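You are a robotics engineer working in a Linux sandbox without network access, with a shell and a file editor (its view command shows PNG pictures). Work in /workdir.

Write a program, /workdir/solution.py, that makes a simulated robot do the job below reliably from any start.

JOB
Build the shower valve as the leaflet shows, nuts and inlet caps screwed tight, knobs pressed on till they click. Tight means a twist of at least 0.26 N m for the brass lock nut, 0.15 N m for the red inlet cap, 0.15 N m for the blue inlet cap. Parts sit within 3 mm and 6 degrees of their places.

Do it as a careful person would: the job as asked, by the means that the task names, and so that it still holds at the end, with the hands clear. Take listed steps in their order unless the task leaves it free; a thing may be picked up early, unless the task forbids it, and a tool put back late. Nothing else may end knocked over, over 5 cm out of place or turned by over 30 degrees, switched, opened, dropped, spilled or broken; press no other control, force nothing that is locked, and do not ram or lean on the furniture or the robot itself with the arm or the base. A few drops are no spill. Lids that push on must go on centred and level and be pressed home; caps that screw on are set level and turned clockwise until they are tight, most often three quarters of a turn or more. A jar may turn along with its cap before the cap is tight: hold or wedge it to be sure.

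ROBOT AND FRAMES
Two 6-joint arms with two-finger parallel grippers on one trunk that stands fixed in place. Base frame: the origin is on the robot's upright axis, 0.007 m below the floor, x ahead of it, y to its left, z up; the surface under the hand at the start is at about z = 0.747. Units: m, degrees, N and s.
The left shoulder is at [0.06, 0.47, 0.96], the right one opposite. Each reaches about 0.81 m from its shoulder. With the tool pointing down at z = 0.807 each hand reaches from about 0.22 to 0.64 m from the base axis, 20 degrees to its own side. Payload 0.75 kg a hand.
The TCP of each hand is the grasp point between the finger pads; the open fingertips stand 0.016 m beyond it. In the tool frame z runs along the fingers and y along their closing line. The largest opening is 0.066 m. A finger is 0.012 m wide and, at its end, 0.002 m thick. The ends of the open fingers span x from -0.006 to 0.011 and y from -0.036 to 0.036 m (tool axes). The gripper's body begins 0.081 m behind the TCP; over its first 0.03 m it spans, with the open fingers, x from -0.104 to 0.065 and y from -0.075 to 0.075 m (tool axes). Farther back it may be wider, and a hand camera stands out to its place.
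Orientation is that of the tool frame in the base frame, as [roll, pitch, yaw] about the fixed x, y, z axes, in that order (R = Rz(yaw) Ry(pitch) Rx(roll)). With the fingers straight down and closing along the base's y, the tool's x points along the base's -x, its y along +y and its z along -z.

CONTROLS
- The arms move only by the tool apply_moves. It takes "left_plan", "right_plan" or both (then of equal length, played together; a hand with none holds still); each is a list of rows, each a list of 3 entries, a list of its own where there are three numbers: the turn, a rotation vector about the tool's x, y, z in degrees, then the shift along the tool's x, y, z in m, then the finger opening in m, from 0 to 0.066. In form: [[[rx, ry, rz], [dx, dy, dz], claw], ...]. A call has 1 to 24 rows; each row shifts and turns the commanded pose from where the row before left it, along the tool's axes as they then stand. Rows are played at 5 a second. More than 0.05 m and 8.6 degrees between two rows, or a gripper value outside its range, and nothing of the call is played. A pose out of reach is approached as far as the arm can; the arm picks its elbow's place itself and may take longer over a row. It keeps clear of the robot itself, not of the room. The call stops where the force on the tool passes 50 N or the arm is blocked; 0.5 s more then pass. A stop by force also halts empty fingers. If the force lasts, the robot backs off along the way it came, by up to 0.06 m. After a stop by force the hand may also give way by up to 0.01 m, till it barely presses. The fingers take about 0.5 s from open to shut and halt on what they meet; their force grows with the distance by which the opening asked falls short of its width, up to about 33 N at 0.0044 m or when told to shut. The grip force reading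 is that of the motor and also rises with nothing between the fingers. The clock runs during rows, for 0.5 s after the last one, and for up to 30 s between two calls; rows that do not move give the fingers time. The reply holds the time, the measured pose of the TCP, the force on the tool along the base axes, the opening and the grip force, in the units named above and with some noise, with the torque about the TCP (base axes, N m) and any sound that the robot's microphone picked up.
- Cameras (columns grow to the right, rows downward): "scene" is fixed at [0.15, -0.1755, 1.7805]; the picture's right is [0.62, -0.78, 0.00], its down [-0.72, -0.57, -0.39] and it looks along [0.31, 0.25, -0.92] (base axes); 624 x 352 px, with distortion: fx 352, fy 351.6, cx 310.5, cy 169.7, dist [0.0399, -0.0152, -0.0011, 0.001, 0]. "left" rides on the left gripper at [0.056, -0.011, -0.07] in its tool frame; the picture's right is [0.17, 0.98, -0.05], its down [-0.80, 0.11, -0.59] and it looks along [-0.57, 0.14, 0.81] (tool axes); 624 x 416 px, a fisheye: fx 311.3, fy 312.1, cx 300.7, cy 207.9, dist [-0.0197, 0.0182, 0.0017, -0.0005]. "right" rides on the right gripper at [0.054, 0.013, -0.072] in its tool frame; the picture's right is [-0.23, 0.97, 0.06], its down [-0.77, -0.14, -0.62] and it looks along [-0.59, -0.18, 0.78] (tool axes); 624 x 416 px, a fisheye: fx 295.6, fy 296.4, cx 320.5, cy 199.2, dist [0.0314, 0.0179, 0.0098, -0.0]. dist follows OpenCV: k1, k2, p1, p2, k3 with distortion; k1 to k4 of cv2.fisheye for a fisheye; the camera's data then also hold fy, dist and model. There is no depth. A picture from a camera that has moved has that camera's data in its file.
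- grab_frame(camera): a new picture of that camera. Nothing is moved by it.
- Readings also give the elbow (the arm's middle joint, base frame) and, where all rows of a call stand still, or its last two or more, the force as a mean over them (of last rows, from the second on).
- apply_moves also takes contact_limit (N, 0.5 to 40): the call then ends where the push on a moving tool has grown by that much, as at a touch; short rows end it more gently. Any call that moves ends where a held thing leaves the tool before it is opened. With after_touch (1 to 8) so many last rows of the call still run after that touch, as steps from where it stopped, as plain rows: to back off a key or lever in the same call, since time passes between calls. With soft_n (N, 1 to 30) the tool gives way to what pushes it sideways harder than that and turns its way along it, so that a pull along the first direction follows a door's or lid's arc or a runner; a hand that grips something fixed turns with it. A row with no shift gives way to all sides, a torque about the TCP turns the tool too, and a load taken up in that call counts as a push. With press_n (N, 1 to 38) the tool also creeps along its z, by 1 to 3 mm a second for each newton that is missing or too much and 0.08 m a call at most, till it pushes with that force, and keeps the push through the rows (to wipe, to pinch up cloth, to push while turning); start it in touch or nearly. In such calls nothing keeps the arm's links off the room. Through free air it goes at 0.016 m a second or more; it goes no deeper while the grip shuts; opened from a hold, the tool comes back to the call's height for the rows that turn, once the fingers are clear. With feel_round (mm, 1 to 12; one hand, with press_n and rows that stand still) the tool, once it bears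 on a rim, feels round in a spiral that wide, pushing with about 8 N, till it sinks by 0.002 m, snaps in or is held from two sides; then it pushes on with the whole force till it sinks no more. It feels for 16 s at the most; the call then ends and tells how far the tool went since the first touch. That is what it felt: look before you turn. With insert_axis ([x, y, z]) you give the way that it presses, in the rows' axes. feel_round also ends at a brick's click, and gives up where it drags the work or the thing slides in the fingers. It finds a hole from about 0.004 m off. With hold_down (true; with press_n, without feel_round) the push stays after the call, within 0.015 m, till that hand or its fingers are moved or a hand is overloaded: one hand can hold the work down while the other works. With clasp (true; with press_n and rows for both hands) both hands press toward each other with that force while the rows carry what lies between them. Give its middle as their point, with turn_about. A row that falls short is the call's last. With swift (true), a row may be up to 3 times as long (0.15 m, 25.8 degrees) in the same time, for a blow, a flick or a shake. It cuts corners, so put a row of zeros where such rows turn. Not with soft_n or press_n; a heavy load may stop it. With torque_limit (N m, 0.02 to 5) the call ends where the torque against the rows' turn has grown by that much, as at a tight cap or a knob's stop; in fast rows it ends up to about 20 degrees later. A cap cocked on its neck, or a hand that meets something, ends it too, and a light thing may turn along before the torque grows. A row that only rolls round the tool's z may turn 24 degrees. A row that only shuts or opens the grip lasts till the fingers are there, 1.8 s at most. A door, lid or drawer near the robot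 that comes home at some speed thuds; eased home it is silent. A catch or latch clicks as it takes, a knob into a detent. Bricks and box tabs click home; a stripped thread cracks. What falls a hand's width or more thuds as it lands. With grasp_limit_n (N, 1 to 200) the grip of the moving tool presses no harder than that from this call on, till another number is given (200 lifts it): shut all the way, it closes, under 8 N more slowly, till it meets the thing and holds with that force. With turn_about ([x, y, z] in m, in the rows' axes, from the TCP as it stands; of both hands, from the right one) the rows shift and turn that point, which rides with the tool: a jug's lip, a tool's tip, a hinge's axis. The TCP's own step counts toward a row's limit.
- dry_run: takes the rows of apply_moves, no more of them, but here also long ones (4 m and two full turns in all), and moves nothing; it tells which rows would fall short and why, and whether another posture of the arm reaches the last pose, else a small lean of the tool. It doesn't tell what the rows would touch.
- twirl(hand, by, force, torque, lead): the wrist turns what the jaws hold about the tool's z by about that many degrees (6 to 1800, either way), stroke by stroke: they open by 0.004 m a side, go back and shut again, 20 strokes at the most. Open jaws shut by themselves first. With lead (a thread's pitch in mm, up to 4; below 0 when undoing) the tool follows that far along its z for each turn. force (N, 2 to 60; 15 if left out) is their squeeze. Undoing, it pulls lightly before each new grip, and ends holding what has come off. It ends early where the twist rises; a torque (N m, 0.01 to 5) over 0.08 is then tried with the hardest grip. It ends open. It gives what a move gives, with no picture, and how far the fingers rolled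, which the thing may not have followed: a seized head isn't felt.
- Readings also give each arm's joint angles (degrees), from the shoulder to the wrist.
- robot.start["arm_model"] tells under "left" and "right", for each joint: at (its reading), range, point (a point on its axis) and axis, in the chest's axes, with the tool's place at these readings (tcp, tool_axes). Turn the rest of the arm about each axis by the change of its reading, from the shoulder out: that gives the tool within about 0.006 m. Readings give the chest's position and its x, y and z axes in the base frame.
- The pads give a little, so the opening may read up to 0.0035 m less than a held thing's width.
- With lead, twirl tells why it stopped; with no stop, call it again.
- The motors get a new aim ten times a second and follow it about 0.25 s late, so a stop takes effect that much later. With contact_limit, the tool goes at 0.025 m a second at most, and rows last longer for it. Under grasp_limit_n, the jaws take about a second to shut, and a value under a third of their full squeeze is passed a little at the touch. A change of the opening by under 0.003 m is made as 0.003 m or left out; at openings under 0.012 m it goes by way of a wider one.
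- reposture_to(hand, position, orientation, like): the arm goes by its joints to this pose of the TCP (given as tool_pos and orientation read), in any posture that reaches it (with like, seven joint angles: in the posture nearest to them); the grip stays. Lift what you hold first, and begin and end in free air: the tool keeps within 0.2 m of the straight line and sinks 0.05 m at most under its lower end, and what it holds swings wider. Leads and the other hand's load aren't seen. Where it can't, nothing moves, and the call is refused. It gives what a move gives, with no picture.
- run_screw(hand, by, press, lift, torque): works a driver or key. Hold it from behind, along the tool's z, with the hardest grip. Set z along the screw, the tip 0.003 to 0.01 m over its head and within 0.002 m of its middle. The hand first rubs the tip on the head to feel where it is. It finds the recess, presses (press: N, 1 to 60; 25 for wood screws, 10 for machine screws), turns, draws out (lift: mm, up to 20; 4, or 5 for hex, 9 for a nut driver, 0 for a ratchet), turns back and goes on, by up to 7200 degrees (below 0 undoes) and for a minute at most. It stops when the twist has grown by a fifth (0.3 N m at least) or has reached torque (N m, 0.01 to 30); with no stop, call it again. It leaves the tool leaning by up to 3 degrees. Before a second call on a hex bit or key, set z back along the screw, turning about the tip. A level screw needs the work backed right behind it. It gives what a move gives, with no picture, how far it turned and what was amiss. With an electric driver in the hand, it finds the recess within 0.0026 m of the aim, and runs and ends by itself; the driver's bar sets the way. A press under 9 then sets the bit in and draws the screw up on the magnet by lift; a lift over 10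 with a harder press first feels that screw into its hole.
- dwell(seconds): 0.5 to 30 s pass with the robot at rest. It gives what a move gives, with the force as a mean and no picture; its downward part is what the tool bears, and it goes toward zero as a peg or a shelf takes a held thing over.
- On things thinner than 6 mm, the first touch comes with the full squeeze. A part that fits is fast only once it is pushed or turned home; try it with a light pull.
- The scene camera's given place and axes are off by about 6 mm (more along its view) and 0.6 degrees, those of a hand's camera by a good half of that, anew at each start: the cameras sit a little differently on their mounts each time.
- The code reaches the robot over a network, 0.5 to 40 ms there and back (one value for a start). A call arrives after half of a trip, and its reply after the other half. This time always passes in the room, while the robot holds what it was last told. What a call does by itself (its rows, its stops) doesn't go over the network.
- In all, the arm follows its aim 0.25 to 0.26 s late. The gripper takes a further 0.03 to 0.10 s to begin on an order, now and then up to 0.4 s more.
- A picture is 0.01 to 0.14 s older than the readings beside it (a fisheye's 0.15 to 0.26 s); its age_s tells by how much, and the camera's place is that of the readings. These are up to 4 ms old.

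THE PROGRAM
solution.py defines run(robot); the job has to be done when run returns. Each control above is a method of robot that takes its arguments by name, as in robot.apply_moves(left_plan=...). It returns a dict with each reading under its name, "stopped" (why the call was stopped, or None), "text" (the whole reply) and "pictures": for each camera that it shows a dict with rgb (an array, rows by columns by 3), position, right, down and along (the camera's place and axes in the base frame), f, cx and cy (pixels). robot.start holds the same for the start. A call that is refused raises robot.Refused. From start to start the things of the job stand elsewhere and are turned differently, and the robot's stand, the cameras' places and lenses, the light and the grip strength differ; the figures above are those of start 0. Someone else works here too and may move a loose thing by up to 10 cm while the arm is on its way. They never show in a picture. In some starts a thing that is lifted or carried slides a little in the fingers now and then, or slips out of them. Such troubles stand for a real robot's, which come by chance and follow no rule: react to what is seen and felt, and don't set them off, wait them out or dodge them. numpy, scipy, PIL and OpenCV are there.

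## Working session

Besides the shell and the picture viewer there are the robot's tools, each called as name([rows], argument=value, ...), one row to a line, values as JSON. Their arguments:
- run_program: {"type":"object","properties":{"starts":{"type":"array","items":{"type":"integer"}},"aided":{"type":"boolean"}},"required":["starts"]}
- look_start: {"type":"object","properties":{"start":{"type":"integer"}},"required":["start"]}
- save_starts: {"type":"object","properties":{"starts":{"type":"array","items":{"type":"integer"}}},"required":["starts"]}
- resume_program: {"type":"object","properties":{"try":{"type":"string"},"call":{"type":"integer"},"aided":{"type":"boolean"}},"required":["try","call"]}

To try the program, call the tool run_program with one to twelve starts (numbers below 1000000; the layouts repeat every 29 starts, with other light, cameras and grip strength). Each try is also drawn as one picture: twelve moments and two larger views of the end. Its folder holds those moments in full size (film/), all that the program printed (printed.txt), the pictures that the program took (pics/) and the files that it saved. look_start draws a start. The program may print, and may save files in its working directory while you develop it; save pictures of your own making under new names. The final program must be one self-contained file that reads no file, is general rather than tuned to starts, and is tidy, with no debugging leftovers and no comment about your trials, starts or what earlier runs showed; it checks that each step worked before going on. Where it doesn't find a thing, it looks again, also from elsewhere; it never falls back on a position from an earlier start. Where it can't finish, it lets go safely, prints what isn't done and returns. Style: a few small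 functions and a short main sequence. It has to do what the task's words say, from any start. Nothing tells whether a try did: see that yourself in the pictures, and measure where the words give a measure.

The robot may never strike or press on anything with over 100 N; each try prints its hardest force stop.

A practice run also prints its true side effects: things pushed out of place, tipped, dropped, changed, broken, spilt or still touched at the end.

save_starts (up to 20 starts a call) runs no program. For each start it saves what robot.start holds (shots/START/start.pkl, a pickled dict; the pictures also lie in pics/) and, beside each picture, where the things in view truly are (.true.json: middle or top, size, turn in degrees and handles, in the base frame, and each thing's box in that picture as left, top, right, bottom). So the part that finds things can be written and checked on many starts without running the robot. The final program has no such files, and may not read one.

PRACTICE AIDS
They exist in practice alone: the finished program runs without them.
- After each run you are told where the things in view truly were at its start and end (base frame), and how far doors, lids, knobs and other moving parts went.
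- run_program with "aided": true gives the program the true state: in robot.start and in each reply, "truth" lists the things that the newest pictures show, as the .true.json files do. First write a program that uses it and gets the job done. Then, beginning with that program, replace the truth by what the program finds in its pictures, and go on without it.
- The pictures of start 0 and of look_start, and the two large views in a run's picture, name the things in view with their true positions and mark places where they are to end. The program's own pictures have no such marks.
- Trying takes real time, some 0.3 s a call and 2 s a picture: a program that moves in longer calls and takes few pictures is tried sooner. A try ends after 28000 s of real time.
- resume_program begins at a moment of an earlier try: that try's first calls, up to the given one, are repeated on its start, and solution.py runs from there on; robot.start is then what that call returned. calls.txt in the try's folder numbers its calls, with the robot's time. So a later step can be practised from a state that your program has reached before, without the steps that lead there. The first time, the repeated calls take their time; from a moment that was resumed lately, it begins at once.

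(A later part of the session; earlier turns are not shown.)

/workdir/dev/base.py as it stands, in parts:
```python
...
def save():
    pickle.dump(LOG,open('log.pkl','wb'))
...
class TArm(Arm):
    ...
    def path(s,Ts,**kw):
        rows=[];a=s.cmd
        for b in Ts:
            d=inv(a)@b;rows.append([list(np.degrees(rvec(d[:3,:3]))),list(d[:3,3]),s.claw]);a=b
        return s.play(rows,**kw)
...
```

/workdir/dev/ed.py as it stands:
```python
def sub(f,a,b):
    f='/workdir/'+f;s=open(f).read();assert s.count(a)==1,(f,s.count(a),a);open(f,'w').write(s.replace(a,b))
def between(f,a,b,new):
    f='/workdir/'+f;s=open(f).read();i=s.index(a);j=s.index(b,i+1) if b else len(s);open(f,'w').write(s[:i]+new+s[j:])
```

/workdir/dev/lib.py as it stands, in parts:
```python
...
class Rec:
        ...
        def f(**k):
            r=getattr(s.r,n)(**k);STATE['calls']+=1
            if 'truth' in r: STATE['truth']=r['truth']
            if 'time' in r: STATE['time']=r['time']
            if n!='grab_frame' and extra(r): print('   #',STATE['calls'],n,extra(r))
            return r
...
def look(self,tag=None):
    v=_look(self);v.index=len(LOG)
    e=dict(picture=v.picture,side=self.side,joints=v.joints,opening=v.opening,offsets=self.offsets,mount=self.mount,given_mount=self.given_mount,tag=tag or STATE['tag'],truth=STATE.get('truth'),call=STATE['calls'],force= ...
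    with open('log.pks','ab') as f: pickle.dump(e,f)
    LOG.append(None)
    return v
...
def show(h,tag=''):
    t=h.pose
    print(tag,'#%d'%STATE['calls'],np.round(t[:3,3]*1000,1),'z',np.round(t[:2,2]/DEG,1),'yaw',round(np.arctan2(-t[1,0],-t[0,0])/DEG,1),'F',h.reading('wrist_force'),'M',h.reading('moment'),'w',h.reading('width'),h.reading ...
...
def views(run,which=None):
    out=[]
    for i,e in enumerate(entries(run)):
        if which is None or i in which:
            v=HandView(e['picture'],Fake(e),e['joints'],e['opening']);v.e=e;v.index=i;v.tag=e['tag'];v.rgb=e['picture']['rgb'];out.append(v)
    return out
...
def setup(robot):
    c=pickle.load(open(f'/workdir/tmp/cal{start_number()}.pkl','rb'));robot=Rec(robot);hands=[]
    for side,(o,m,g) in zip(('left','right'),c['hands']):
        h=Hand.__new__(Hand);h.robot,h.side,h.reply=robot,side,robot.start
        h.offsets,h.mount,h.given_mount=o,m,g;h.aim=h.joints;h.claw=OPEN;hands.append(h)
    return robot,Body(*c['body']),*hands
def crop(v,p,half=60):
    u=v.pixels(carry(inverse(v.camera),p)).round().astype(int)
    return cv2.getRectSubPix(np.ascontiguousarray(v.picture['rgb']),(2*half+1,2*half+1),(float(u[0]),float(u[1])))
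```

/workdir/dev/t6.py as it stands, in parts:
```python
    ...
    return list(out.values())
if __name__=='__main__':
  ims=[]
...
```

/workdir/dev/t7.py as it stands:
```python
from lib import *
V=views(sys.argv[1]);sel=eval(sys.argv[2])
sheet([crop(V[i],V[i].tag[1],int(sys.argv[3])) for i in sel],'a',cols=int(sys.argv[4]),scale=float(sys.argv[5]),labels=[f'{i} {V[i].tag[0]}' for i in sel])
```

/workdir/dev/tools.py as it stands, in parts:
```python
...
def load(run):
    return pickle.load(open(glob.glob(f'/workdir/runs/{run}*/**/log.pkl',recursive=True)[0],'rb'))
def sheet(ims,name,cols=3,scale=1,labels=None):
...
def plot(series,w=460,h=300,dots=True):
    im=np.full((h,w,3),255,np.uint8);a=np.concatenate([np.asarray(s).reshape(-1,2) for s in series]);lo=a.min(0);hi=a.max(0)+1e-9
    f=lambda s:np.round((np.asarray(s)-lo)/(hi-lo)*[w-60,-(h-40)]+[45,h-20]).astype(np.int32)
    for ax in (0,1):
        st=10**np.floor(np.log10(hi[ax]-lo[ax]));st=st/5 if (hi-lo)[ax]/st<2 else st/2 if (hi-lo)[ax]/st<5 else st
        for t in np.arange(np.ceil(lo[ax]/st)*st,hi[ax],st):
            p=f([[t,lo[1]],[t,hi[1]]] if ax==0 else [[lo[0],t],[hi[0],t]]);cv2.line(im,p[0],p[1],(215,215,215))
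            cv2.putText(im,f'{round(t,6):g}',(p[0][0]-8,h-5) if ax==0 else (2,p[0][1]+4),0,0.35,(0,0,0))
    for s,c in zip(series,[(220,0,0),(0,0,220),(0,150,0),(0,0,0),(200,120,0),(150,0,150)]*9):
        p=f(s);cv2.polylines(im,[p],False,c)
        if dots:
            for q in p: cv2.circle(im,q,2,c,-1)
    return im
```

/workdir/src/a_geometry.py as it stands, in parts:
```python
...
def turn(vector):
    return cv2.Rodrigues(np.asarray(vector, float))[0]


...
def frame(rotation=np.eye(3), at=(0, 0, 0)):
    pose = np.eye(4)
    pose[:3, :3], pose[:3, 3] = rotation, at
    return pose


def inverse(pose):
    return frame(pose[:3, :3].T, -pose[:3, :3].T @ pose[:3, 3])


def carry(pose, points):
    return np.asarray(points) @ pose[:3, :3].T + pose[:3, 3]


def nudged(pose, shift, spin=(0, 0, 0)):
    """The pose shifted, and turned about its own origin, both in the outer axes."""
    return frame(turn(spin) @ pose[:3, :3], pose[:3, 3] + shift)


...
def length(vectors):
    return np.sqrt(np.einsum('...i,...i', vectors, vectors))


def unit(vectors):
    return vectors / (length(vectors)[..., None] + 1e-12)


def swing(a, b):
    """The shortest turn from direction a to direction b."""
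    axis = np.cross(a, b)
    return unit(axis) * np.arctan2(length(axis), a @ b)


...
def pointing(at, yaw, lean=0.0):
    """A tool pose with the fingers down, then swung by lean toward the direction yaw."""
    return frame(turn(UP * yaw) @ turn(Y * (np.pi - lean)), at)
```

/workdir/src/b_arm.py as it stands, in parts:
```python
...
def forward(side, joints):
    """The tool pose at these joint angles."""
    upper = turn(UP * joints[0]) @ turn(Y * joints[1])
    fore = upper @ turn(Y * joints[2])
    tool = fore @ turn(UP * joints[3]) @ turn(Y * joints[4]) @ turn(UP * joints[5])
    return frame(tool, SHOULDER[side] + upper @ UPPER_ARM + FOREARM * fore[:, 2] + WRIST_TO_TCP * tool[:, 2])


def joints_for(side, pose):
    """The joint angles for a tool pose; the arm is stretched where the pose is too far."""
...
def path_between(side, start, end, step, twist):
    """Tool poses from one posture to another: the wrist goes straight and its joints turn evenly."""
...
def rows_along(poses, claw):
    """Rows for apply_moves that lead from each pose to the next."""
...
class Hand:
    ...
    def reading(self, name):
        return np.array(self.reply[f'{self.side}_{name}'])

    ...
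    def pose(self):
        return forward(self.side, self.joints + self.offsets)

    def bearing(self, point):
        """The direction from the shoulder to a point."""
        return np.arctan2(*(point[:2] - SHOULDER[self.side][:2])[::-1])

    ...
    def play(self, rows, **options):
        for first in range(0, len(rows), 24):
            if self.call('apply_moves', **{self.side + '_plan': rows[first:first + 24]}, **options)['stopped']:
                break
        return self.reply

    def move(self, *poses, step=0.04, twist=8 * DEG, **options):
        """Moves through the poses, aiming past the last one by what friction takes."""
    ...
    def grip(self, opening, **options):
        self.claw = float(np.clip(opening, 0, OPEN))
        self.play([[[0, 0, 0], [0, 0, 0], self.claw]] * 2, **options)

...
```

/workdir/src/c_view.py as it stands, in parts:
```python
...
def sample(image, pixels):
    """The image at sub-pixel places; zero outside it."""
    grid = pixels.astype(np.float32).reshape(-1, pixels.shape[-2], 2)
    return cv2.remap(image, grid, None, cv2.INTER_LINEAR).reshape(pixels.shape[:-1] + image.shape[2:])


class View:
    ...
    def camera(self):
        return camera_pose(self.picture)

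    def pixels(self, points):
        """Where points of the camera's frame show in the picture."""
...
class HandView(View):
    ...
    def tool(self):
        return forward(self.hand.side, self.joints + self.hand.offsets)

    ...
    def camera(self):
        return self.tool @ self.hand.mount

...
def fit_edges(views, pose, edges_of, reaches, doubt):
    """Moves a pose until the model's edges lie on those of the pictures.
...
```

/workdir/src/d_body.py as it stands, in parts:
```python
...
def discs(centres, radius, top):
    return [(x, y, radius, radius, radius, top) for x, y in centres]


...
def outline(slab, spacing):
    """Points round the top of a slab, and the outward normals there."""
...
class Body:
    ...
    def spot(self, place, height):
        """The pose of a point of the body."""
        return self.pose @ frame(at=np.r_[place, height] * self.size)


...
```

View /workdir/tmp/a.png

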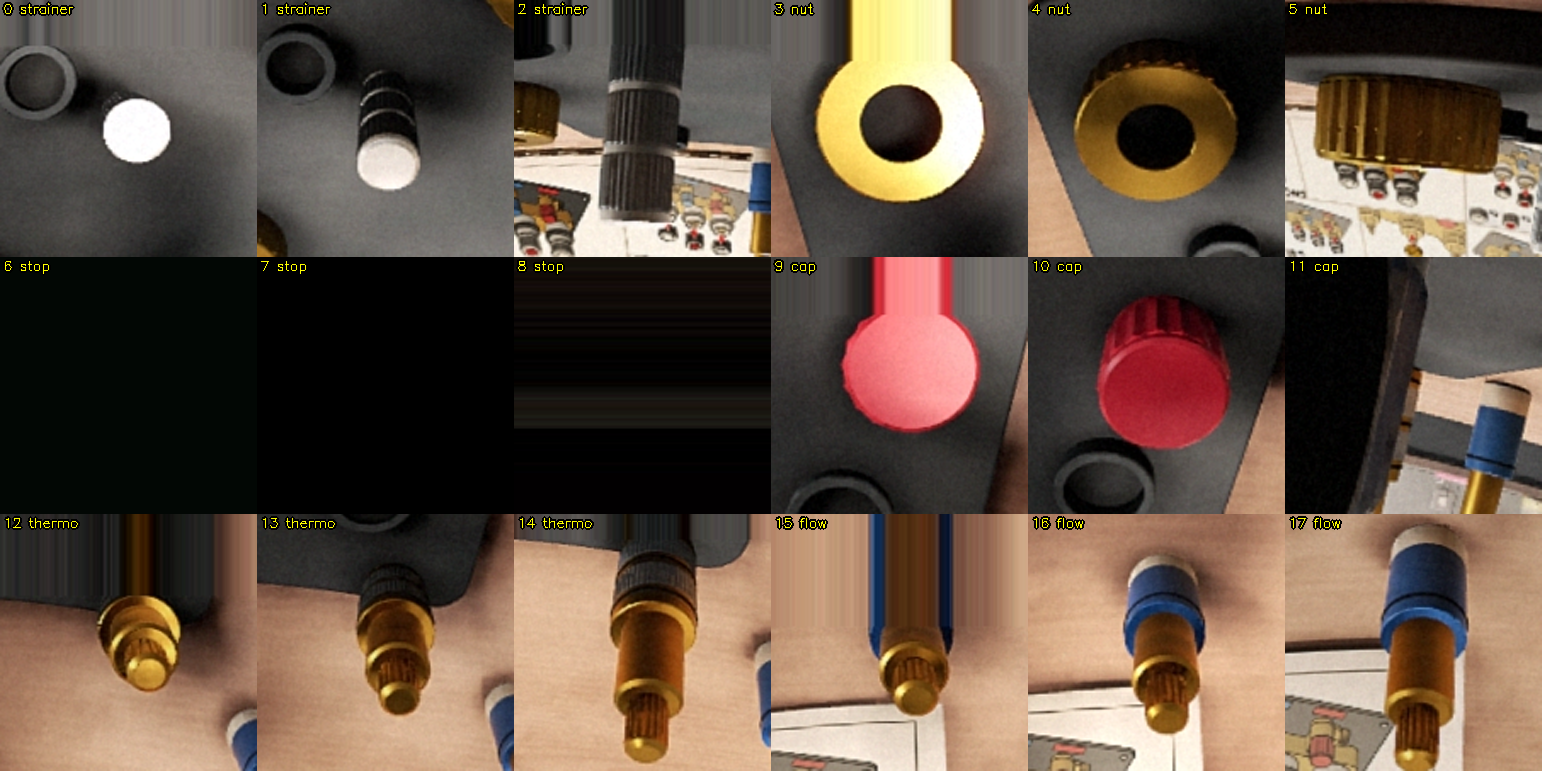

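```bash
cd /workdir/dev; python3 t7.py 010_start0 "[18,19,20,21,22,24,25,26,27,28,29]" 95 6 1.35; head -22 ../runs/010_start0/printed.txt | cut -c1-200
```

```text
strainer 0 [-1.18  2.   -1.53  0.38  0.06 -0.16]
strainer 12 [-2.58  0.   -2.13  0.02  0.57 -0.14]
   # 9 apply_moves ['left hand out of reach, approached as far as the arm can: row 9 (row 9: joint 4, 6 at its end (1 is at the shoulder); short by 0.009 m and 5.0 degrees)']
strainer 73 [ 8.01  4.8   8.56  3.61 -2.28  2.74]
nut 0 [ 3.32  1.2   0.81 -0.13 -0.13 -0.14]
nut 12 [-1.61 -0.1  -2.93 -0.12  0.69 -0.1 ]
   # 22 apply_moves ['left hand out of reach, approached as far as the arm can: row 17 (row 17: joint 4, 6 at its end (1 is at the shoulder); short by 0.011 m and 7.0 degrees)']
nut 73 [ -2.75 -13.04   4.78   3.38  -3.57  -5.47]
   # 25 apply_moves ['left hand out of reach, approached as far as the arm can: row 4 (row 4: joint 4, 6 at its end (1 is at the shoulder); short by 0.02 m and 1.0 degrees)']
   # 26 apply_moves ["left hand out of reach, approached as far as the arm can: row 20 (row 20: the arm would meet the robot's body; short by 0.004 m and 4.0 degrees)"]
   # 27 apply_moves ["left hand out of reach, approached as far as the arm can: row 1 (row 1: the arm would meet the robot's body; short by 0.007 m and 5.0 degrees)"]
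   # 28 apply_moves ["left hand out of reach, approached as far as the arm can: row 1 (row 1: the arm would meet the robot's body; short by 0.014 m and 8.0 degrees)"]
   # 29 apply_moves ["left hand out of reach, approached as far as the arm can: row 1 (row 1: the arm would meet the robot's body; short by 0.01 m and 5.0 degrees)"]
stop 0 [-136.89 -152.59   55.35   13.64 -113.83 -107.52]
   # 32 apply_moves ["left hand out of reach, approached as far as the arm can: row 1 (row 1: the arm would meet the robot's body; short by 0.015 m and 8.0 degrees)"]
   # 33 apply_moves ["left hand out of reach, approached as far as the arm can: row 1 (row 1: the arm would meet the robot's body; short by 0.01 m and 5.0 degrees)"]
stop 12 [-104.99 -158.88   53.94   24.33 -108.09  -99.52]
   # 36 apply_moves ["left hand out of reach, approached as far as the arm can: row 1 (row 1: the arm would meet the robot's body; short by 0.022 m and 7.0 degrees)"]
   # 37 apply_moves ['left hand out of reach, approached as far as the arm can: row 7 (row 7: joint 5 at its end (1 is at the shoulder); short by 0.009 m and 4.0 degrees)']
stop 73 [ 22.35 -67.14 115.76 115.07 -57.55  -9.97]
cap 0 [ 1.27  1.85  1.29  0.48 -0.07 -0.12]
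cap 12 [-0.76  0.44 -1.12  0.21  0.39 -0.38]
```

View /workdir/tmp/a.png

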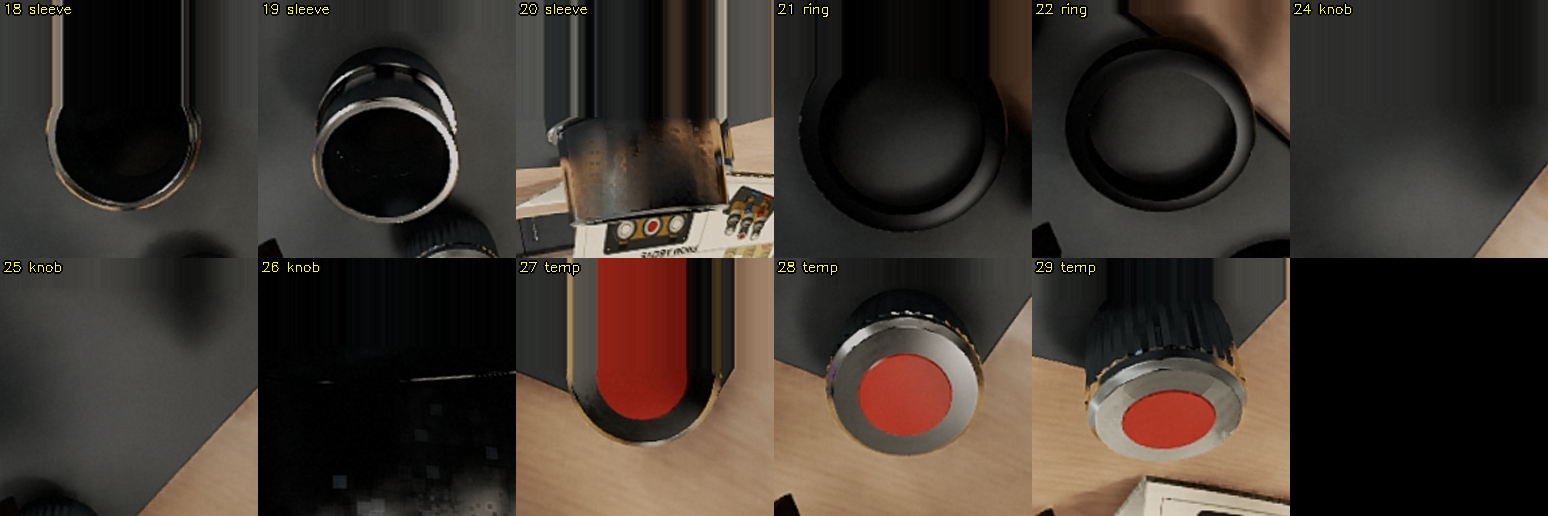

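```bash
cd /workdir/dev; cat > t8.py <<'E'
from lib import *
V=views('010_start0')
def rect(v,base,H,half=28,s=7):
    e=v.camera[:3,3]-base;d=unit(np.cross(UP,e))
    us=np.arange(-half,half,1/s);zs=np.arange(H+10,-8,-1/s)
    P=base+(us[None,:,None]*d+zs[:,None,None]*UP)*MM*0.995
    im=sample(np.float32(v.rgb),v.pixels(carry(inverse(v.camera),P)));im=(255*(im/255)**0.65).astype(np.uint8)
    for z in range(0,int(H)+10,5):
        y=int((H+10-z)*s);im[y,::6]=(0,255,255)
        if z%10==0: cv2.putText(im,str(z),(0,y),0,0.4,(0,255,255))
    for u in range(-25,26,5):
        if abs(u)<half: im[::6,int((u+half)*s)]=(0,255,255)
    return im
H=dict(strainer=39,nut=15,cap=23,thermo=73,flow=73,sleeve=44,ring=9,temp=33)
sheet([rect(V[i],V[i].tag[1]-UP*H[V[i].tag[0]]*MM/2,73,half=h) for i,h in ((2,18),(5,18),(14,18),(17,18),(10,18))]+[rect(V[11],np.array([.682+.0045,.405+.0007,.747+.0026]),73,18)],'a',cols=6)
E
python3 t8.py
```

```text
(no output)
```

View /workdir/tmp/a.png

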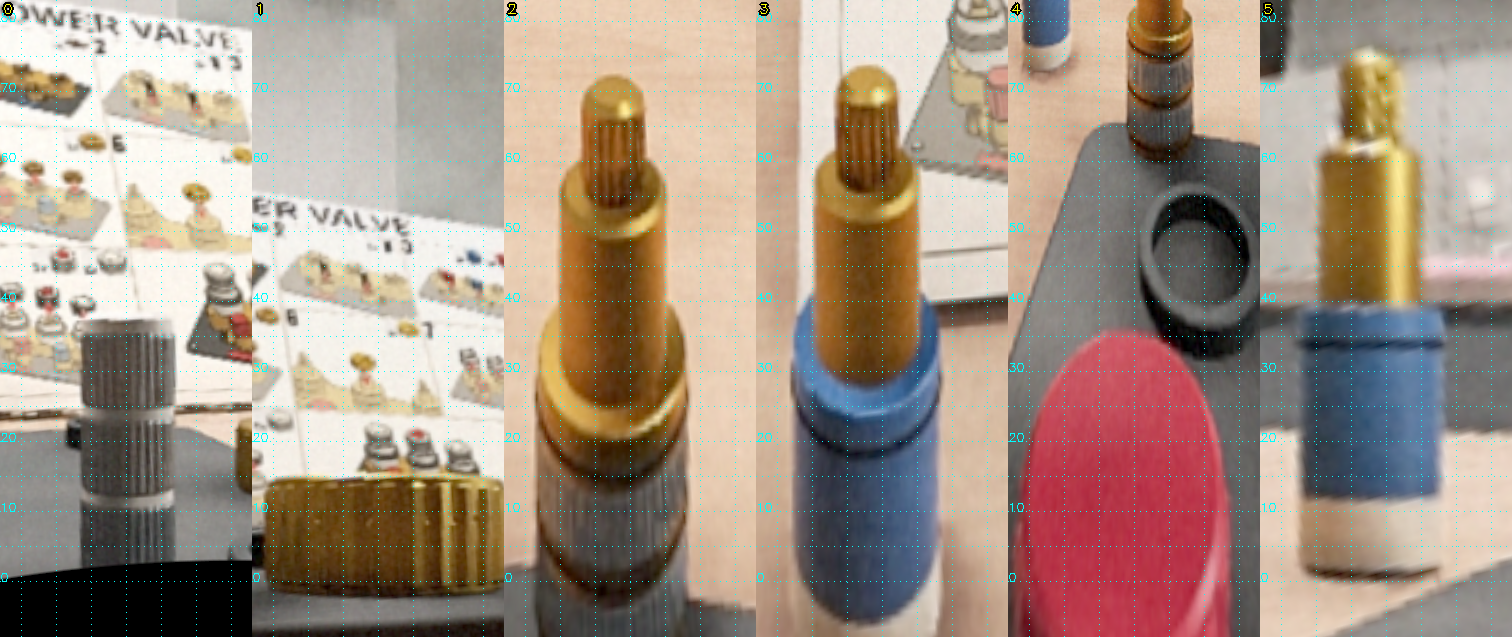

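```bash
cd /workdir; cat > src/e_parts.py <<'E'
# ---------------------------------------------------------------- loose parts

@dataclass(frozen=True)
class Kind:
    """A sort of part: drums (radius, foot, top) and further rims (radius, height) in nominal millimetres."""
    name: str
    height: float
    drums: tuple
    rims: tuple

    @cached_property
    def radius(self):
        return max(drum[0] for drum in self.drums)

    @cached_property
    def circles(self):
        circles = [(radius, end) for radius, *ends in self.drums for end in ends] + list(self.rims)
        rounds = [outline(*discs([(0, 0)], *circle), 0.6 + self.radius / 20) for circle in circles]
        points, normals = (np.concatenate(column) for column in zip(*rounds))
        return points, np.cross(UP, normals)

    def hides(self, points, eye):
        """Which points, given in the part's frame, it hides from the eye."""
        rays = eye - points
        nearest = -(points * rays)[:, :2].sum(1) / (length(rays[:, :2]) ** 2 + 1e-9)
        covered = np.zeros(len(points), bool)
        for radius, foot, top in self.drums:
            ends = np.clip((np.array([[foot + 0.2], [top - 0.2]]) - points[:, 2]) / (rays[:, 2] + 1e-9), 0, 1)
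            passing = points + rays * np.clip(nearest, ends.min(0), ends.max(0))[:, None]
            covered |= (ends[0] != ends[1]) & (length(passing[:, :2]) < radius - 0.05)
        return covered

    def edges(self, eye):
        points, tangents = ([column] for column in self.circles)
        for radius, foot, top in self.drums:
            if length(eye[:2]) > radius + 0.12 * abs(eye[2]):
                heights = np.arange(foot + 1, top - 0.5, length(eye - UP * top) / length(eye[:2]))
                for angle in np.arctan2(eye[1], eye[0]) + np.arccos(radius / length(eye[:2])) * np.array([-1, 1]):
                    points.append(heights[:, None] * UP + radius * turn(UP * angle)[:, 0])
                    tangents.append(0 * points[-1] + UP)
        points, tangents = np.concatenate(points), np.concatenate(tangents)
        shown = ~self.hides(points, eye)
        return points[shown], tangents[shown]


STRAINER = Kind('strainer', 39, ((6.5, 0, 38.6),), ((6.5, 37),))
RED_CAP = Kind('red cap', 20, ((12.3, 0, 19),), ((11.3, 20),))
BLUE_CAP = replace(RED_CAP, name='blue cap')
FLOW = Kind('flow cartridge', 73, ((10, 0.5, 36), (7, 37, 59), (4.1, 60, 72)), ())
THERMOSTAT = replace(FLOW, name='thermostat cartridge')
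NUT = Kind('lock nut', 15, ((16.3, 0.5, 14.3),), ((7.8, 15),))
STOP_RING = Kind('stop ring', 10, ((13, 0, 9.5),), ((7.8, 10),))
SLEEVE = Kind('sleeve', 44, ((22.5, 0, 22), (19.5, 23, 43.5)), ((17.5, 44),))
TRIM_RING = Kind('trim ring', 9, ((27, 0, 6),), ((20.5, 9),))
FLOW_KNOB = Kind('flow knob', 26, ((20.5, 0, 24),), ((18, 26), (12, 26.3)))
HEAT_KNOB = Kind('temperature knob', 30, ((20.5, 0, 28),), ((18, 30), (12, 30.3)))


class Part:
    """A part; the origin of its pose is the middle of its foot."""

    def __init__(self, kind, pose, size):
        self.kind, self.pose, self.size = kind, pose, size

    def edges(self, eye):
        points, tangents = self.kind.edges(eye / self.size)
        return points * self.size, tangents

    def at(self, height):
        return carry(self.pose, UP * height * self.size)


E
cat >> dev/lib.py <<'E'
def overlay(v,things,centre=None,half=70,s=3,gamma=0.7):
    c=inverse(v.camera)
    if centre is None: centre=things[0].at(things[0].kind.height/2)
    u=v.pixels(carry(c,centre)).round()
    im=cv2.resize(crop(v,centre,half),None,fx=s,fy=s,interpolation=cv2.INTER_CUBIC);im=(255*(im/255)**gamma).astype(np.uint8)
    for t,col in zip(things,[(0,255,0),(0,255,255),(255,0,255)]*20):
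        rel=c@t.pose;p,_=t.edges(inverse(rel)[:3,3])
        for q in (v.pixels(carry(rel,p))-u+half+0.5)*s-0.5:
            x,y=np.round(q).astype(int)
            if 0<=x<im.shape[1] and 0<=y<im.shape[0]: im[y,x]=col;im[y,x-1]=col
    return im
E
cd dev; cat > t9.py <<'E'
from lib import *
V=views('010_start0')
K=dict(strainer=STRAINER,nut=NUT,cap=RED_CAP,thermo=FLOW,flow=FLOW,sleeve=SLEEVE,ring=TRIM_RING,temp=HEAT_KNOB)
H=dict(strainer=39,nut=15,cap=23,thermo=73,flow=73,sleeve=44,ring=9,temp=33)
ims=[]
for i in (1,4,10,14,17,19,22,28,29,5):
    v=V[i];n,c=v.tag;p=Part(K[n],frame(at=c-UP*H[n]*MM/2),0.995*MM)
    fits=[fit_edges([v],nudged(p.pose,np.array([dx,dy,0])*MM),p.edges,(9,7,5,4,3,2,2,1.5,1.5),[5*MM]*3+[0.3*DEG]*2+[1e-4]) for dx in (-4,0,4) for dy in (-4,0,4)]
    q,share,_=max(fits,key=lambda f:f[1]);print(i,n,gap(q,p.pose)/[MM,MM,MM,DEG,DEG,DEG],round(share,2));p.pose=q
    ims.append(overlay(v,[p],half=76,s=2))
sheet(ims,'a',cols=5)
E
python3 t9.py
```

```text
1 strainer [-0.19  0.45 -2.26 -0.22 -0.2   0.  ] 0.68
4 nut [-2.41  0.66  0.92 -0.09 -0.11 -0.  ] 0.75
10 cap [-8.65  1.53 12.05 -0.04  0.17  0.  ] 0.61
14 thermo [-6.28  2.86  2.26  0.13 -0.09 -0.  ] 0.67
17 flow [-1.82  2.82  0.76 -0.03 -0.23  0.  ] 0.56
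19 sleeve [ 1.04  0.02  1.14  0.03 -0.38  0.  ] 0.69
22 ring [ 1.38  0.5   0.83  0.07 -0.17 -0.  ] 0.58
28 temp [-6.57 -1.33  5.73 -0.    0.11  0.  ] 0.53
29 temp [-7.94 -2.51  6.57 -0.08 -0.11 -0.  ] 0.53
5 nut [-4.67  1.17 -0.9   0.08 -0.07 -0.  ] 0.74
```

View /workdir/tmp/a.png

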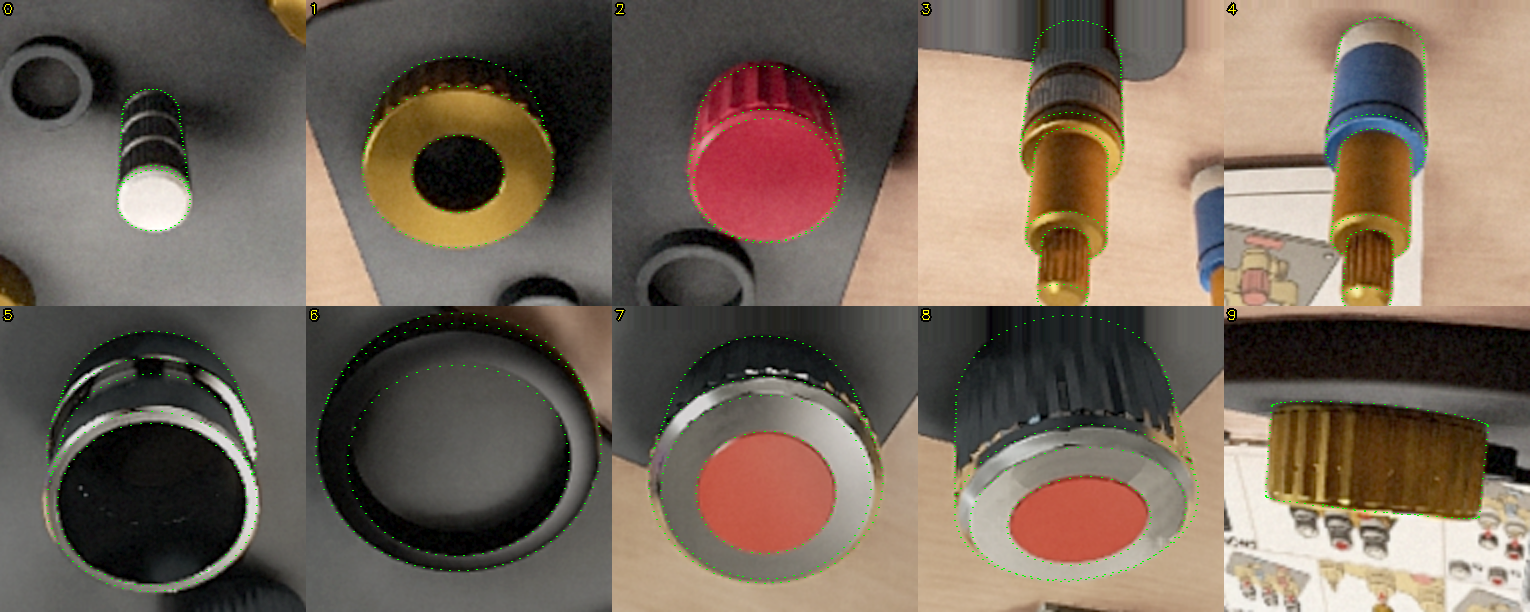

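```bash
cd /workdir; python3 - <<'E'
import sys;sys.path.insert(0,'dev')
from ed import *
sub('src/e_parts.py',"Kind('red cap', 20, ((12.3, 0, 19),), ((11.3, 20),))","Kind('red cap', 22.5, ((13.8, 0, 21.5),), ((12.7, 22.5),))")
sub('src/e_parts.py',"30, ((20.5, 0, 28),), ((18, 30), (12, 30.3)))","32, ((21.8, 0, 30),), ((19.1, 32), (12.7, 32.3)))")
E
cat > dev/exp.py <<'E'
from lib import *
U=np.array([MM,MM,MM,DEG,DEG,DEG])
OFF=np.array([3,1,2.6])*MM
def park(h):
    s=1 if h.side=='left' else -1
    h.move(nudged(h.pose,UP*max(0,1.0-h.pose[2,3])),pointing([0.3,0.42*s,1.02],0))
def over(h,p,z=0.92):
    h.move(nudged(h.pose,UP*max(0,z-h.pose[2,3])),nudged(p,UP*max(0,z-p[2,3])),p)
def fit(v,p,span=4,tilt=0.3):
    fits=[fit_edges([v],nudged(p.pose,np.array([dx,dy,0])*MM),p.edges,(9,7,5,4,3,2,2,1.5,1.5),[5*MM]*3+[tilt*DEG]*2+[1e-4]) for dx in (-span,0,span) for dy in (-span,0,span)]
    q,share,_=max(fits,key=lambda f:f[1]);print('  fit',v.index,p.kind.name,gap(q,p.pose)/U,round(share,2));p.pose=q
def fitbody(v,body):
    q,share,_=fit_edges([v],body.pose,body.edges,(9,7,5,4,3,2,1.5,1.5),[5*MM]*3+[0.5*DEG]*2+[2*DEG]);print('  body',v.index,gap(q,body.pose)/U,round(share,2));body.pose=q
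def settle(h,p,n=5,tol=0.6):
    for i in range(n):
        m=gap(h.pose,p)/U;print('    settle',m)
        if length(m[:2])<tol and abs(m[2])<1.5: return
        h.move(p,step=0.01)
def lean_for(h,*pts):
    for l in range(0,60):
        if all(joints_for(h.side,pointing(p,h.bearing(p),l*DEG))[2]>38*DEG for p in pts): return l*DEG
PICS=[]
def snap(v,things,**k):
    PICS.append(overlay(v,things,**dict(dict(half=100,s=1.5),**k)));sheet(PICS,'a',cols=5)
def pick(h,p,depth,lean,roll=0,gapw=16,force=200):
    G=lambda:pointing(p.at(p.kind.height-depth/2),h.bearing(p.at(0)),lean)@frame(turn(UP*roll*DEG),[0,0,-(FINGERTIP-depth/2*MM)])
    h.claw=OPEN
    over(h,nudged(G(),UP*(depth+12)*MM));v=h.look();fit(v,p,6);snap(v,[p])
    h.claw=min(OPEN,(2*[d[0] for d in p.kind.drums if d[1]<p.kind.height-depth][-1]+gapw)*MM)
    settle(h,nudged(G(),UP*(depth+2)*MM),2,1.5);settle(h,G());show(h,'at');h.grip(0,grasp_limit_n=force);show(h,'shut')
    held=inverse(h.pose)@p.pose
    h.move(nudged(h.pose,UP*0.06));v=h.look();p.pose=v.tool@held;fit(v,p,2,2);snap(v,[p]);show(h,'up')
    held=inverse(v.tool)@p.pose;print('  held',carry(held,UP*(p.kind.height-depth/2)*p.size)/MM)
    return held
def align(h,body,p,held,place,z,lean,roll=0):
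    def goal():
        s=body.spot(place,z);t=pointing(s[:3,3],h.bearing(s[:3,3]),lean)@frame(turn(UP*roll*DEG))
        t=nudged(t,0,swing((t@held)[:3,2],s[:3,2]));return nudged(t,s[:3,3]-(t@held)[:3,3])
    over(h,nudged(goal(),UP*0.012),0.95);v=h.look();fitbody(v,body);p.pose=v.tool@held;fit(v,p,1,1);held=inverse(v.tool)@p.pose;snap(v,[p,body])
    settle(h,goal());return goal(),held
def rel(h,body,held,place,tag=''):
    print('  rel',tag,'#%d'%STATE['calls'],gap(h.pose@held,body.spot(place,0))[:3]/body.size,'F',h.reading('wrist_force'),'M',h.reading('moment'),'w',h.reading('width'),h.reply['stopped'])
def part(kind,x,y,z=.756): return Part(kind,frame(at=np.array([x,y,z])+OFF),0.995*MM)
def still(h,n=2,**k): return h.play([[[0,0,0],[0,0,0],h.claw]]*n,**k)
def down(h): return list(-h.pose[2,:3])
E
cat > solution.py <<'E'
import sys
sys.path.insert(0,'/workdir/dev')
from exp import *
def run(robot):
    robot,body,L,R=setup(robot)
    for (x,y),place in zip(((.465,.261),(.486,.364)),INLETS):
        p=part(STRAINER,x,y);lean=lean_for(L,p.at(40),body.spot(place,90)[:3,3]);print('lean',lean/DEG)
        held=pick(L,p,10,lean,force=15)
        g,held=align(L,body,p,held,place,INLET_TOP+3,lean)
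        for dz in (3,6,9):
            L.move(nudged(g,-UP*dz*MM),step=0.003);rel(L,body,held,place,dz)
        if (L.pose@held)[2,3]>body.spot(place,INLET_TOP-3)[2,3]:
            still(L,2,press_n=6,feel_round=4,insert_axis=down(L));rel(L,body,held,place,'feel')
        else:
            L.move(nudged(g,-UP*30*MM),step=0.006);rel(L,body,held,place,dz)
        v=L.look();p.pose=v.tool@held;snap(v,[p,body])
        L.grip(0.03);L.move(nudged(L.pose,UP*0.03));v=L.look();snap(v,[body],centre=body.spot(place,40)[:3,3])
E
```

```text
(no output)
```

resume_program(try="009_start0", call=80)

```text
start 0: the program ran to its end; ended at 197 s after 59 calls; force stops 0; side effects: the hand isn't clear of sv strainer; picture: runs/011_start0/film.png
truly, at the start (base frame, m): shower valve body middle [0.425, 0.056, 0.775], turned -16.0 degrees; flow cartridge middle [0.682, 0.405, 0.784], turned -157.0 degrees; chrome sleeve middle [0.416, -0.236, 0.778], turned 49.0 degrees; trim ring middle [0.357, -0.177, 0.76], turned -148.0 degrees; thermostat cartridge middle [0.635, 0.36, 0.792], turned -172.0 degrees; chrome sleeve middle [0.642, -0.321, 0.769], turned 0.0 degrees; trim ring middle [0.314, -0.253, 0.76], turned -167.0 degrees; flow cartridge middle [0.657, 0.249, 0.784], turned -14.0 degrees; chrome sleeve middle [0.49, -0.384, 0.778], turned 104.0 degrees; trim ring middle [0.3, -0.323, 0.76], turned -73.0 degrees; temperature stop ring middle [0.417, 0.398, 0.761], turned -18.0 degrees; inlet strainer middle [0.465, 0.261, 0.775], turned 91.0 degrees; inlet strainer middle [0.486, 0.364, 0.775], turned 51.0 degrees; brass lock nut middle [0.441, 0.307, 0.763], turned 52.0 degrees; flow knob middle [0.47, -0.185, 0.769], turned 83.0 degrees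; brass lock nut middle [0.4, 0.243, 0.763], turned -112.0 degrees
truly, at the end (base frame, m): shower valve body middle [0.425, 0.056, 0.775], turned -16.0 degrees; flow cartridge middle [0.682, 0.405, 0.784], turned -157.0 degrees; chrome sleeve middle [0.416, -0.236, 0.778], turned 49.0 degrees; trim ring middle [0.357, -0.177, 0.76], turned -148.0 degrees; thermostat cartridge middle [0.634, 0.362, 0.792], turned -173.0 degrees; chrome sleeve middle [0.642, -0.321, 0.769], turned 0.0 degrees; trim ring middle [0.314, -0.253, 0.76], turned -167.0 degrees; flow cartridge middle [0.657, 0.249, 0.784], turned -14.0 degrees; chrome sleeve middle [0.49, -0.384, 0.778], turned 104.0 degrees; trim ring middle [0.3, -0.323, 0.76], turned -73.0 degrees; temperature stop ring middle [0.416, 0.399, 0.761], turned -18.0 degrees; inlet strainer middle [0.383, 0.032, 0.78], turned 65.0 degrees; inlet strainer middle [0.447, 0.013, 0.78], turned 28.0 degrees; brass lock nut middle [0.439, 0.309, 0.763], turned 53.0 degrees; flow knob middle [0.47, -0.185, 0.769], turned 83.0 degrees; temperature knob middle [0.551, -0.187, 0.772], turned -110.0 degrees
.08 0.13 0.02] w 0.0119 None
  rel 6 #24 [ 0.57  0.63 39.1 ] F [ 1.4 -1.9  1.8] M [ 0.08  0.05 -0.01] w 0.0119 None
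  rel 9 #25 [ 0.72  0.37 38.7 ] F [-1.3 -0.1  4. ] M [ 0.06  0.1  -0.01] w 0.0119 None
   # 26 apply_moves ['the left tool went since the first touch: [-0.0002, 0.0002, -0.0216]', 'stopped in row 2 (left hand): it sank and bears again, or is held from two sides; the commanded pose is now the measured one']
  rel feel #26 [ 1.41 -0.08 15.79] F [-0.2  0.2  6.1] M [-0.13  0.   -0.01] w 0.0119 stopped in row 2 (left hand): it sank and bears again, or is held from two sides; the commanded pose is now the measured one
lean 5.0
  fit 5 strainer [ 0.23  1.23 -1.69  0.   -0.16  0.  ] 0.71
    settle [-3.68 -2.61 11.66 -1.11 -0.03 -0.09]
    settle [ 0.83 -0.75 -1.19 -0.24  0.18 -0.01]
    settle [ 0.83 -0.75 10.81 -0.24  0.18 -0.01]
    settle [0.16 0.07 1.47 0.06 0.11 0.03]
at #37 [488.4 366.5 803.2] z [ 4.7 -1.1] yaw -13.6 F [0.2 0.2 1.3] M [ 0.02  0.06 -0.03] w 0.0289 0.0
shut #38 [486.9 366.7 801. ] z [ 4.5 -1.2] yaw -13.8 F [0.7 0.  2.3] M [-0.02  0.13 -0.02] w 0.0116 13.7
  fit 6 strainer [ 2.81  0.03 -0.96  0.17 -2.91  0.  ] 0.65
up #41 [485.6 366.7 859.3] z [ 4.4 -1. ] yaw -13.8 F [-1.4  0.6 -2.7] M [-0.03 -0.12  0.01] w 0.0116 13.6
  held [-2.47  0.27 11.46]
   # 42 apply_moves ['left hand out of reach, approached as far as the arm can: row 17 (row 17: the arm is stretched; short by 0.005 m and 0.0 degrees)']
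  body 7 [-0.73  1.23 -0.79  0.2   0.    0.05] 0.82
  fit 7 strainer [ 0.08  0.03 -0.07 -0.21 -0.16 -0.  ] 0.69
    settle [ -6.19  12.64 113.6   -0.2   -1.18   0.75]
    settle [-1.18  3.52 -3.83  0.59  0.47 -0.31]
    settle [ 1.23 -0.03 -4.51  0.14  0.08  0.09]
    settle [ 1.24 -0.04 -4.61 -0.08 -0.11  0.1 ]
    settle [ 0.91 -0.71  2.29 -0.01 -0.05  0.08]
  rel 3 #50 [ 2.02 -1.8  47.06] F [-5.3  5.6  0. ] M [-0.01 -0.04 -0.01] w 0.0116 None
  rel 6 #51 [ 0.42 -0.07 39.56] F [-3.5  6.2  7. ] M [-0.15 -0.1   0.04] w 0.0116 None
  rel 9 #52 [ 1.3  -0.84 38.97] F [ 6.5 -5.6 15.8] M [ 0.11  0.2  -0.01] w 0.0116 None
   # 53 apply_moves ['the left tool went since the first touch: [0.001, 0.0001, -0.0257]', 'stopped in row 2 (left hand): it sank and bears again, or is held from two sides; the commanded pose is now the measured one']
  rel feel #53 [ 1.49 -0.4  13.22] F [-4.1  5.4 -0.2] M [-0.15 -0.15 -0.01] w 0.0116 stopped in row 2 (left hand): it sank and bears again, or is held from two sides; the commanded pose is now the measured one
```

View /workdir/tmp/a.png

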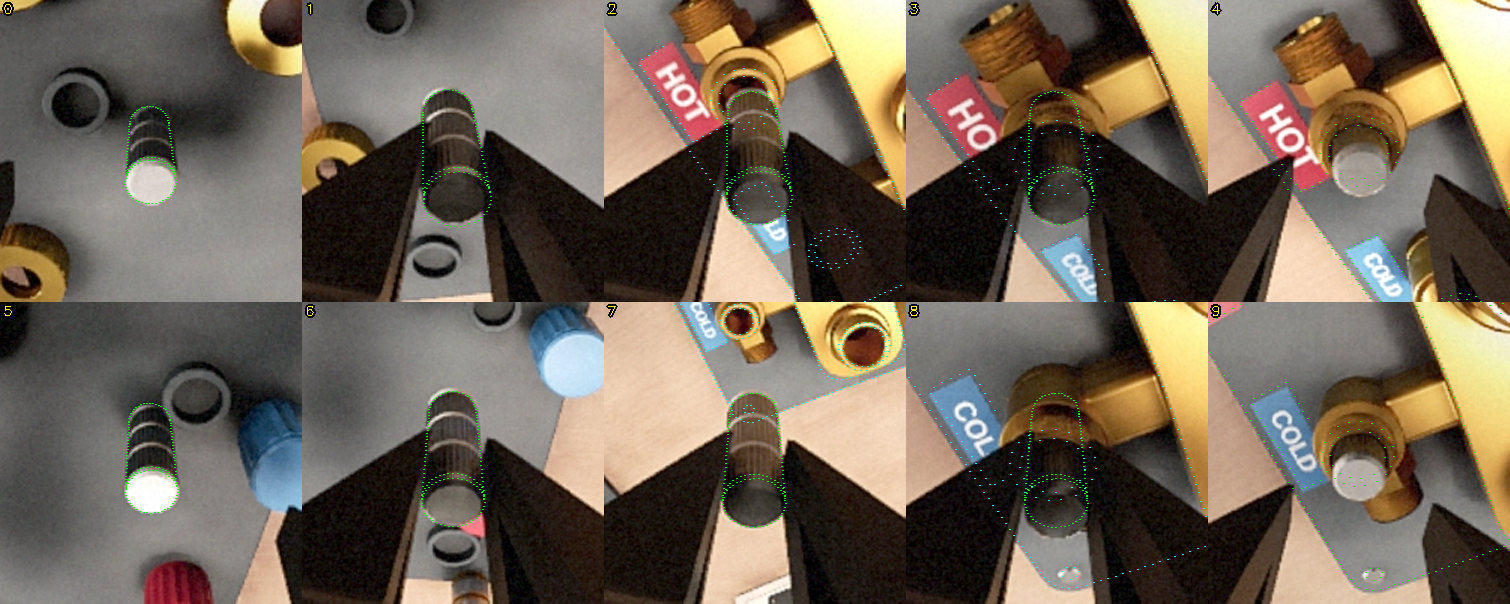

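```bash
cd /workdir; head -22 runs/011_start0/printed.txt | cut -c1-160; cat > solution.py <<'E'
import sys
sys.path.insert(0,'/workdir/dev')
from exp import *
def run(robot):
    robot,body,L,R=setup(robot)
    rng=np.random.default_rng(1);D=[]
    L.move(pointing([0.55,0.3,0.88],-0.3));R.move(pointing([0.42,-0.35,0.88],0.3))
    aims=[h.aim for h in (L,R)]
    for i in range(110):
        sc=rng.choice([0.15,0.5,1.5]);plans={}
        for k,h in enumerate((L,R)):
            if i==0: h.base=aims[k].copy()
            new=aims[k]+rng.normal(size=6)*sc*DEG*[0.6,1.3,1,0.7,0.7,0.7]-0.2*sc*(aims[k]-h.base)
            plans[h.side+'_plan']=rows_along(path_between(h.side,aims[k],new,1,1),OPEN)[:1] if 0 else rows_along([forward(h.side,aims[k]+(new-aims[k])*t) for t in (0,.5,1)],OPEN);aims[k]=new
        r=robot.apply_moves(**plans);L.reply=R.reply=r;a=[L.joints,R.joints];f=[np.r_[h.reading('wrist_force'),h.reading('moment')] for h in (L,R)]
        L.reply=R.reply=robot.dwell(seconds=0.5);b=[L.joints,R.joints];f2=[np.r_[h.reading('wrist_force'),h.reading('moment')] for h in (L,R)]
        L.reply=R.reply=robot.dwell(seconds=0.5);c=[L.joints,R.joints]
        D.append([list(aims),a,b,c,f,f2])
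    np.save('/workdir/tmp/dyn.npy',np.array(D))
E
```

```text
lean 0.0
  fit 0 strainer [ 2.43 -0.48 -4.92 -0.19 -0.01 -0.  ] 0.57
    settle [-2.06  3.28 16.72  0.45  0.14  0.67]
    settle [ 0.16  0.91 -1.91 -0.11 -0.15 -0.31]
    settle [ 1.64  0.22 12.9   0.06 -0.01 -0.01]
    settle [-2.59  1.59 -3.36  0.21  0.03  0.01]
    settle [-1.79  0.49 -2.95  0.12  0.3  -0.1 ]
    settle [ 1.6  -1.08  0.47  0.02  0.12  0.1 ]
    settle [-0.19  0.01 -1.54  0.03  0.12  0.  ]
at #10 [469.6 262.1 797.4] z [-0.2  0.1] yaw -26.9 F [ 1.6 -0.8 -2.9] M [-0.11 -0.13  0.02] w 0.0289 0.0
shut #11 [469.7 262.6 797.7] z [-0.3  0.2] yaw -26.9 F [ 1.3 -0.8  0.7] M [ 0.03 -0.04 -0.03] w 0.0119 13.3
  fit 1 strainer [-0.38  0.65  4.86 -1.98 -1.56  0.  ] 0.62
up #14 [469.9 260.9 859.1] z [-0.3  0.3] yaw -27.0 F [ 0.8  0.6 -2.6] M [-0.08 -0.06 -0.04] w 0.0119 12.8
  held [0.88 0.46 5.34]
  body 2 [-0.1  -0.01  0.24 -0.32 -0.03 -0.  ] 0.73
  fit 2 strainer [ 1.08 -0.71 -2.67  0.39 -0.32  0.  ] 0.65
    settle [ 0.71 -0.19  5.71  1.29 -0.72  0.12]
    settle [ 0.24  1.96 -1.98  0.81 -0.09  0.26]
    settle [-0.13  1.05 -2.15  0.16  0.41 -0.2 ]
    settle [ 1.08 -0.13  0.76 -0.47 -0.07  0.2 ]
    settle [ 1.47 -0.71  3.45 -0.25 -0.52  0.08]
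  rel 3 #23 [-0.41 -0.22 40.32] F [ 2.  -2.4  1.6] M [0.08 0.13 0.02] w 0.0119 None
```

resume_program(try="009_start0", call=80)

```text
start 0: the program ran to its end; ended at 443 s after 332 calls; force stops 0; side effects: none; picture: runs/012_start0/film.png
truly, at the start (base frame, m): shower valve body middle [0.425, 0.056, 0.775], turned -16.0 degrees; flow cartridge middle [0.682, 0.405, 0.784], turned -157.0 degrees; chrome sleeve middle [0.416, -0.236, 0.778], turned 49.0 degrees; trim ring middle [0.357, -0.177, 0.76], turned -148.0 degrees; thermostat cartridge middle [0.635, 0.36, 0.792], turned -172.0 degrees; chrome sleeve middle [0.642, -0.321, 0.769], turned 0.0 degrees; trim ring middle [0.314, -0.253, 0.76], turned -167.0 degrees; flow cartridge middle [0.657, 0.249, 0.784], turned -14.0 degrees; chrome sleeve middle [0.49, -0.384, 0.778], turned 104.0 degrees; trim ring middle [0.3, -0.323, 0.76], turned -73.0 degrees; temperature stop ring middle [0.417, 0.398, 0.761], turned -18.0 degrees; inlet strainer middle [0.465, 0.261, 0.775], turned 91.0 degrees; inlet strainer middle [0.486, 0.364, 0.775], turned 51.0 degrees; brass lock nut middle [0.441, 0.307, 0.763], turned 52.0 degrees; flow knob middle [0.47, -0.185, 0.769], turned 83.0 degrees; brass lock nut middle [0.4, 0.243, 0.763], turned -112.0 degrees
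truly, at the end (base frame, m): shower valve body middle [0.425, 0.056, 0.775], turned -16.0 degrees; flow cartridge middle [0.682, 0.405, 0.784], turned -157.0 degrees; chrome sleeve middle [0.416, -0.236, 0.778], turned 49.0 degrees; trim ring middle [0.357, -0.177, 0.76], turned -148.0 degrees; thermostat cartridge middle [0.635, 0.36, 0.792], turned -172.0 degrees; chrome sleeve middle [0.642, -0.321, 0.769], turned 0.0 degrees; trim ring middle [0.314, -0.253, 0.76], turned -167.0 degrees; flow cartridge middle [0.657, 0.249, 0.784], turned -14.0 degrees; chrome sleeve middle [0.49, -0.384, 0.778], turned 104.0 degrees; trim ring middle [0.3, -0.323, 0.76], turned -73.0 degrees; temperature stop ring middle [0.417, 0.398, 0.761], turned -18.0 degrees; inlet strainer middle [0.465, 0.261, 0.775], turned 91.0 degrees; inlet strainer middle [0.486, 0.364, 0.775], turned 51.0 degrees; brass lock nut middle [0.441, 0.307, 0.763], turned 52.0 degrees; flow knob middle [0.47, -0.185, 0.769], turned 83.0 degrees; brass lock nut middle [0.4, 0.243, 0.763], turned -112.0 degrees
```

```bash
cd /workdir/dev; cat > t10.py <<'E'
from lib import *
D=np.load('../tmp/dyn.npy');ims=[]
def scat(S,w=250,h=250):
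    im=np.full((h,w,3),255,np.uint8);a=np.concatenate(S);lo=a.min(0);hi=a.max(0)+1e-9
    f=lambda s:np.round((np.asarray(s)-lo)/(hi-lo)*[w-45,-(h-30)]+[35,h-20]).astype(np.int32)
    for ax in (0,1):
        st=10**np.floor(np.log10(hi[ax]-lo[ax]));st=st/5 if (hi-lo)[ax]/st<1.5 else st/2 if (hi-lo)[ax]/st<4 else st
        for t in np.arange(np.ceil(lo[ax]/st)*st,hi[ax],st):
            p=f([[t,lo[1]],[t,hi[1]]] if ax==0 else [[lo[0],t],[hi[0],t]]);cv2.line(im,p[0],p[1],(215,215,215))
            cv2.putText(im,f'{round(t,6):g}',(p[0][0]-8,h-5) if ax==0 else (2,p[0][1]+4),0,0.35,(0,0,0))
    for s,c in zip(S,[(220,0,0),(0,0,220),(0,150,0)]):
        for q in f(s): cv2.circle(im,q,2,c,-1)
    return im
if __name__=='__main__':
  for k in (0,1):
    aim,a,b,c=[D[:,i,k]/DEG for i in range(4)]
    print('creep',np.std(b-a,0),np.std(c-b,0),abs(b-a).max(0),abs(c-b).max(0))
    for j in range(6):
        x=(aim[1:,j]-c[:-1,j]);m=abs(x-np.median(x))<[0.8,4,2,1,1,1][j]
        ims.append(scat([np.c_[x,(aim-a)[1:,j]][m],np.c_[x,(aim-c)[1:,j]][m]]))
  sheet(ims,'a',cols=6)
E
python3 t10.py
```

```text
creep [0.02 0.03 0.06 0.04 0.06 0.04] [0.   0.01 0.01 0.   0.01 0.  ] [0.11 0.11 0.23 0.21 0.21 0.17] [0.01 0.04 0.08 0.   0.04 0.01]
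creep [0.02 0.05 0.06 0.06 0.07 0.06] [0. 0. 0. 0. 0. 0.] [0.1  0.21 0.3  0.31 0.31 0.35] [0.01 0.02 0.02 0.   0.02 0.01]
```

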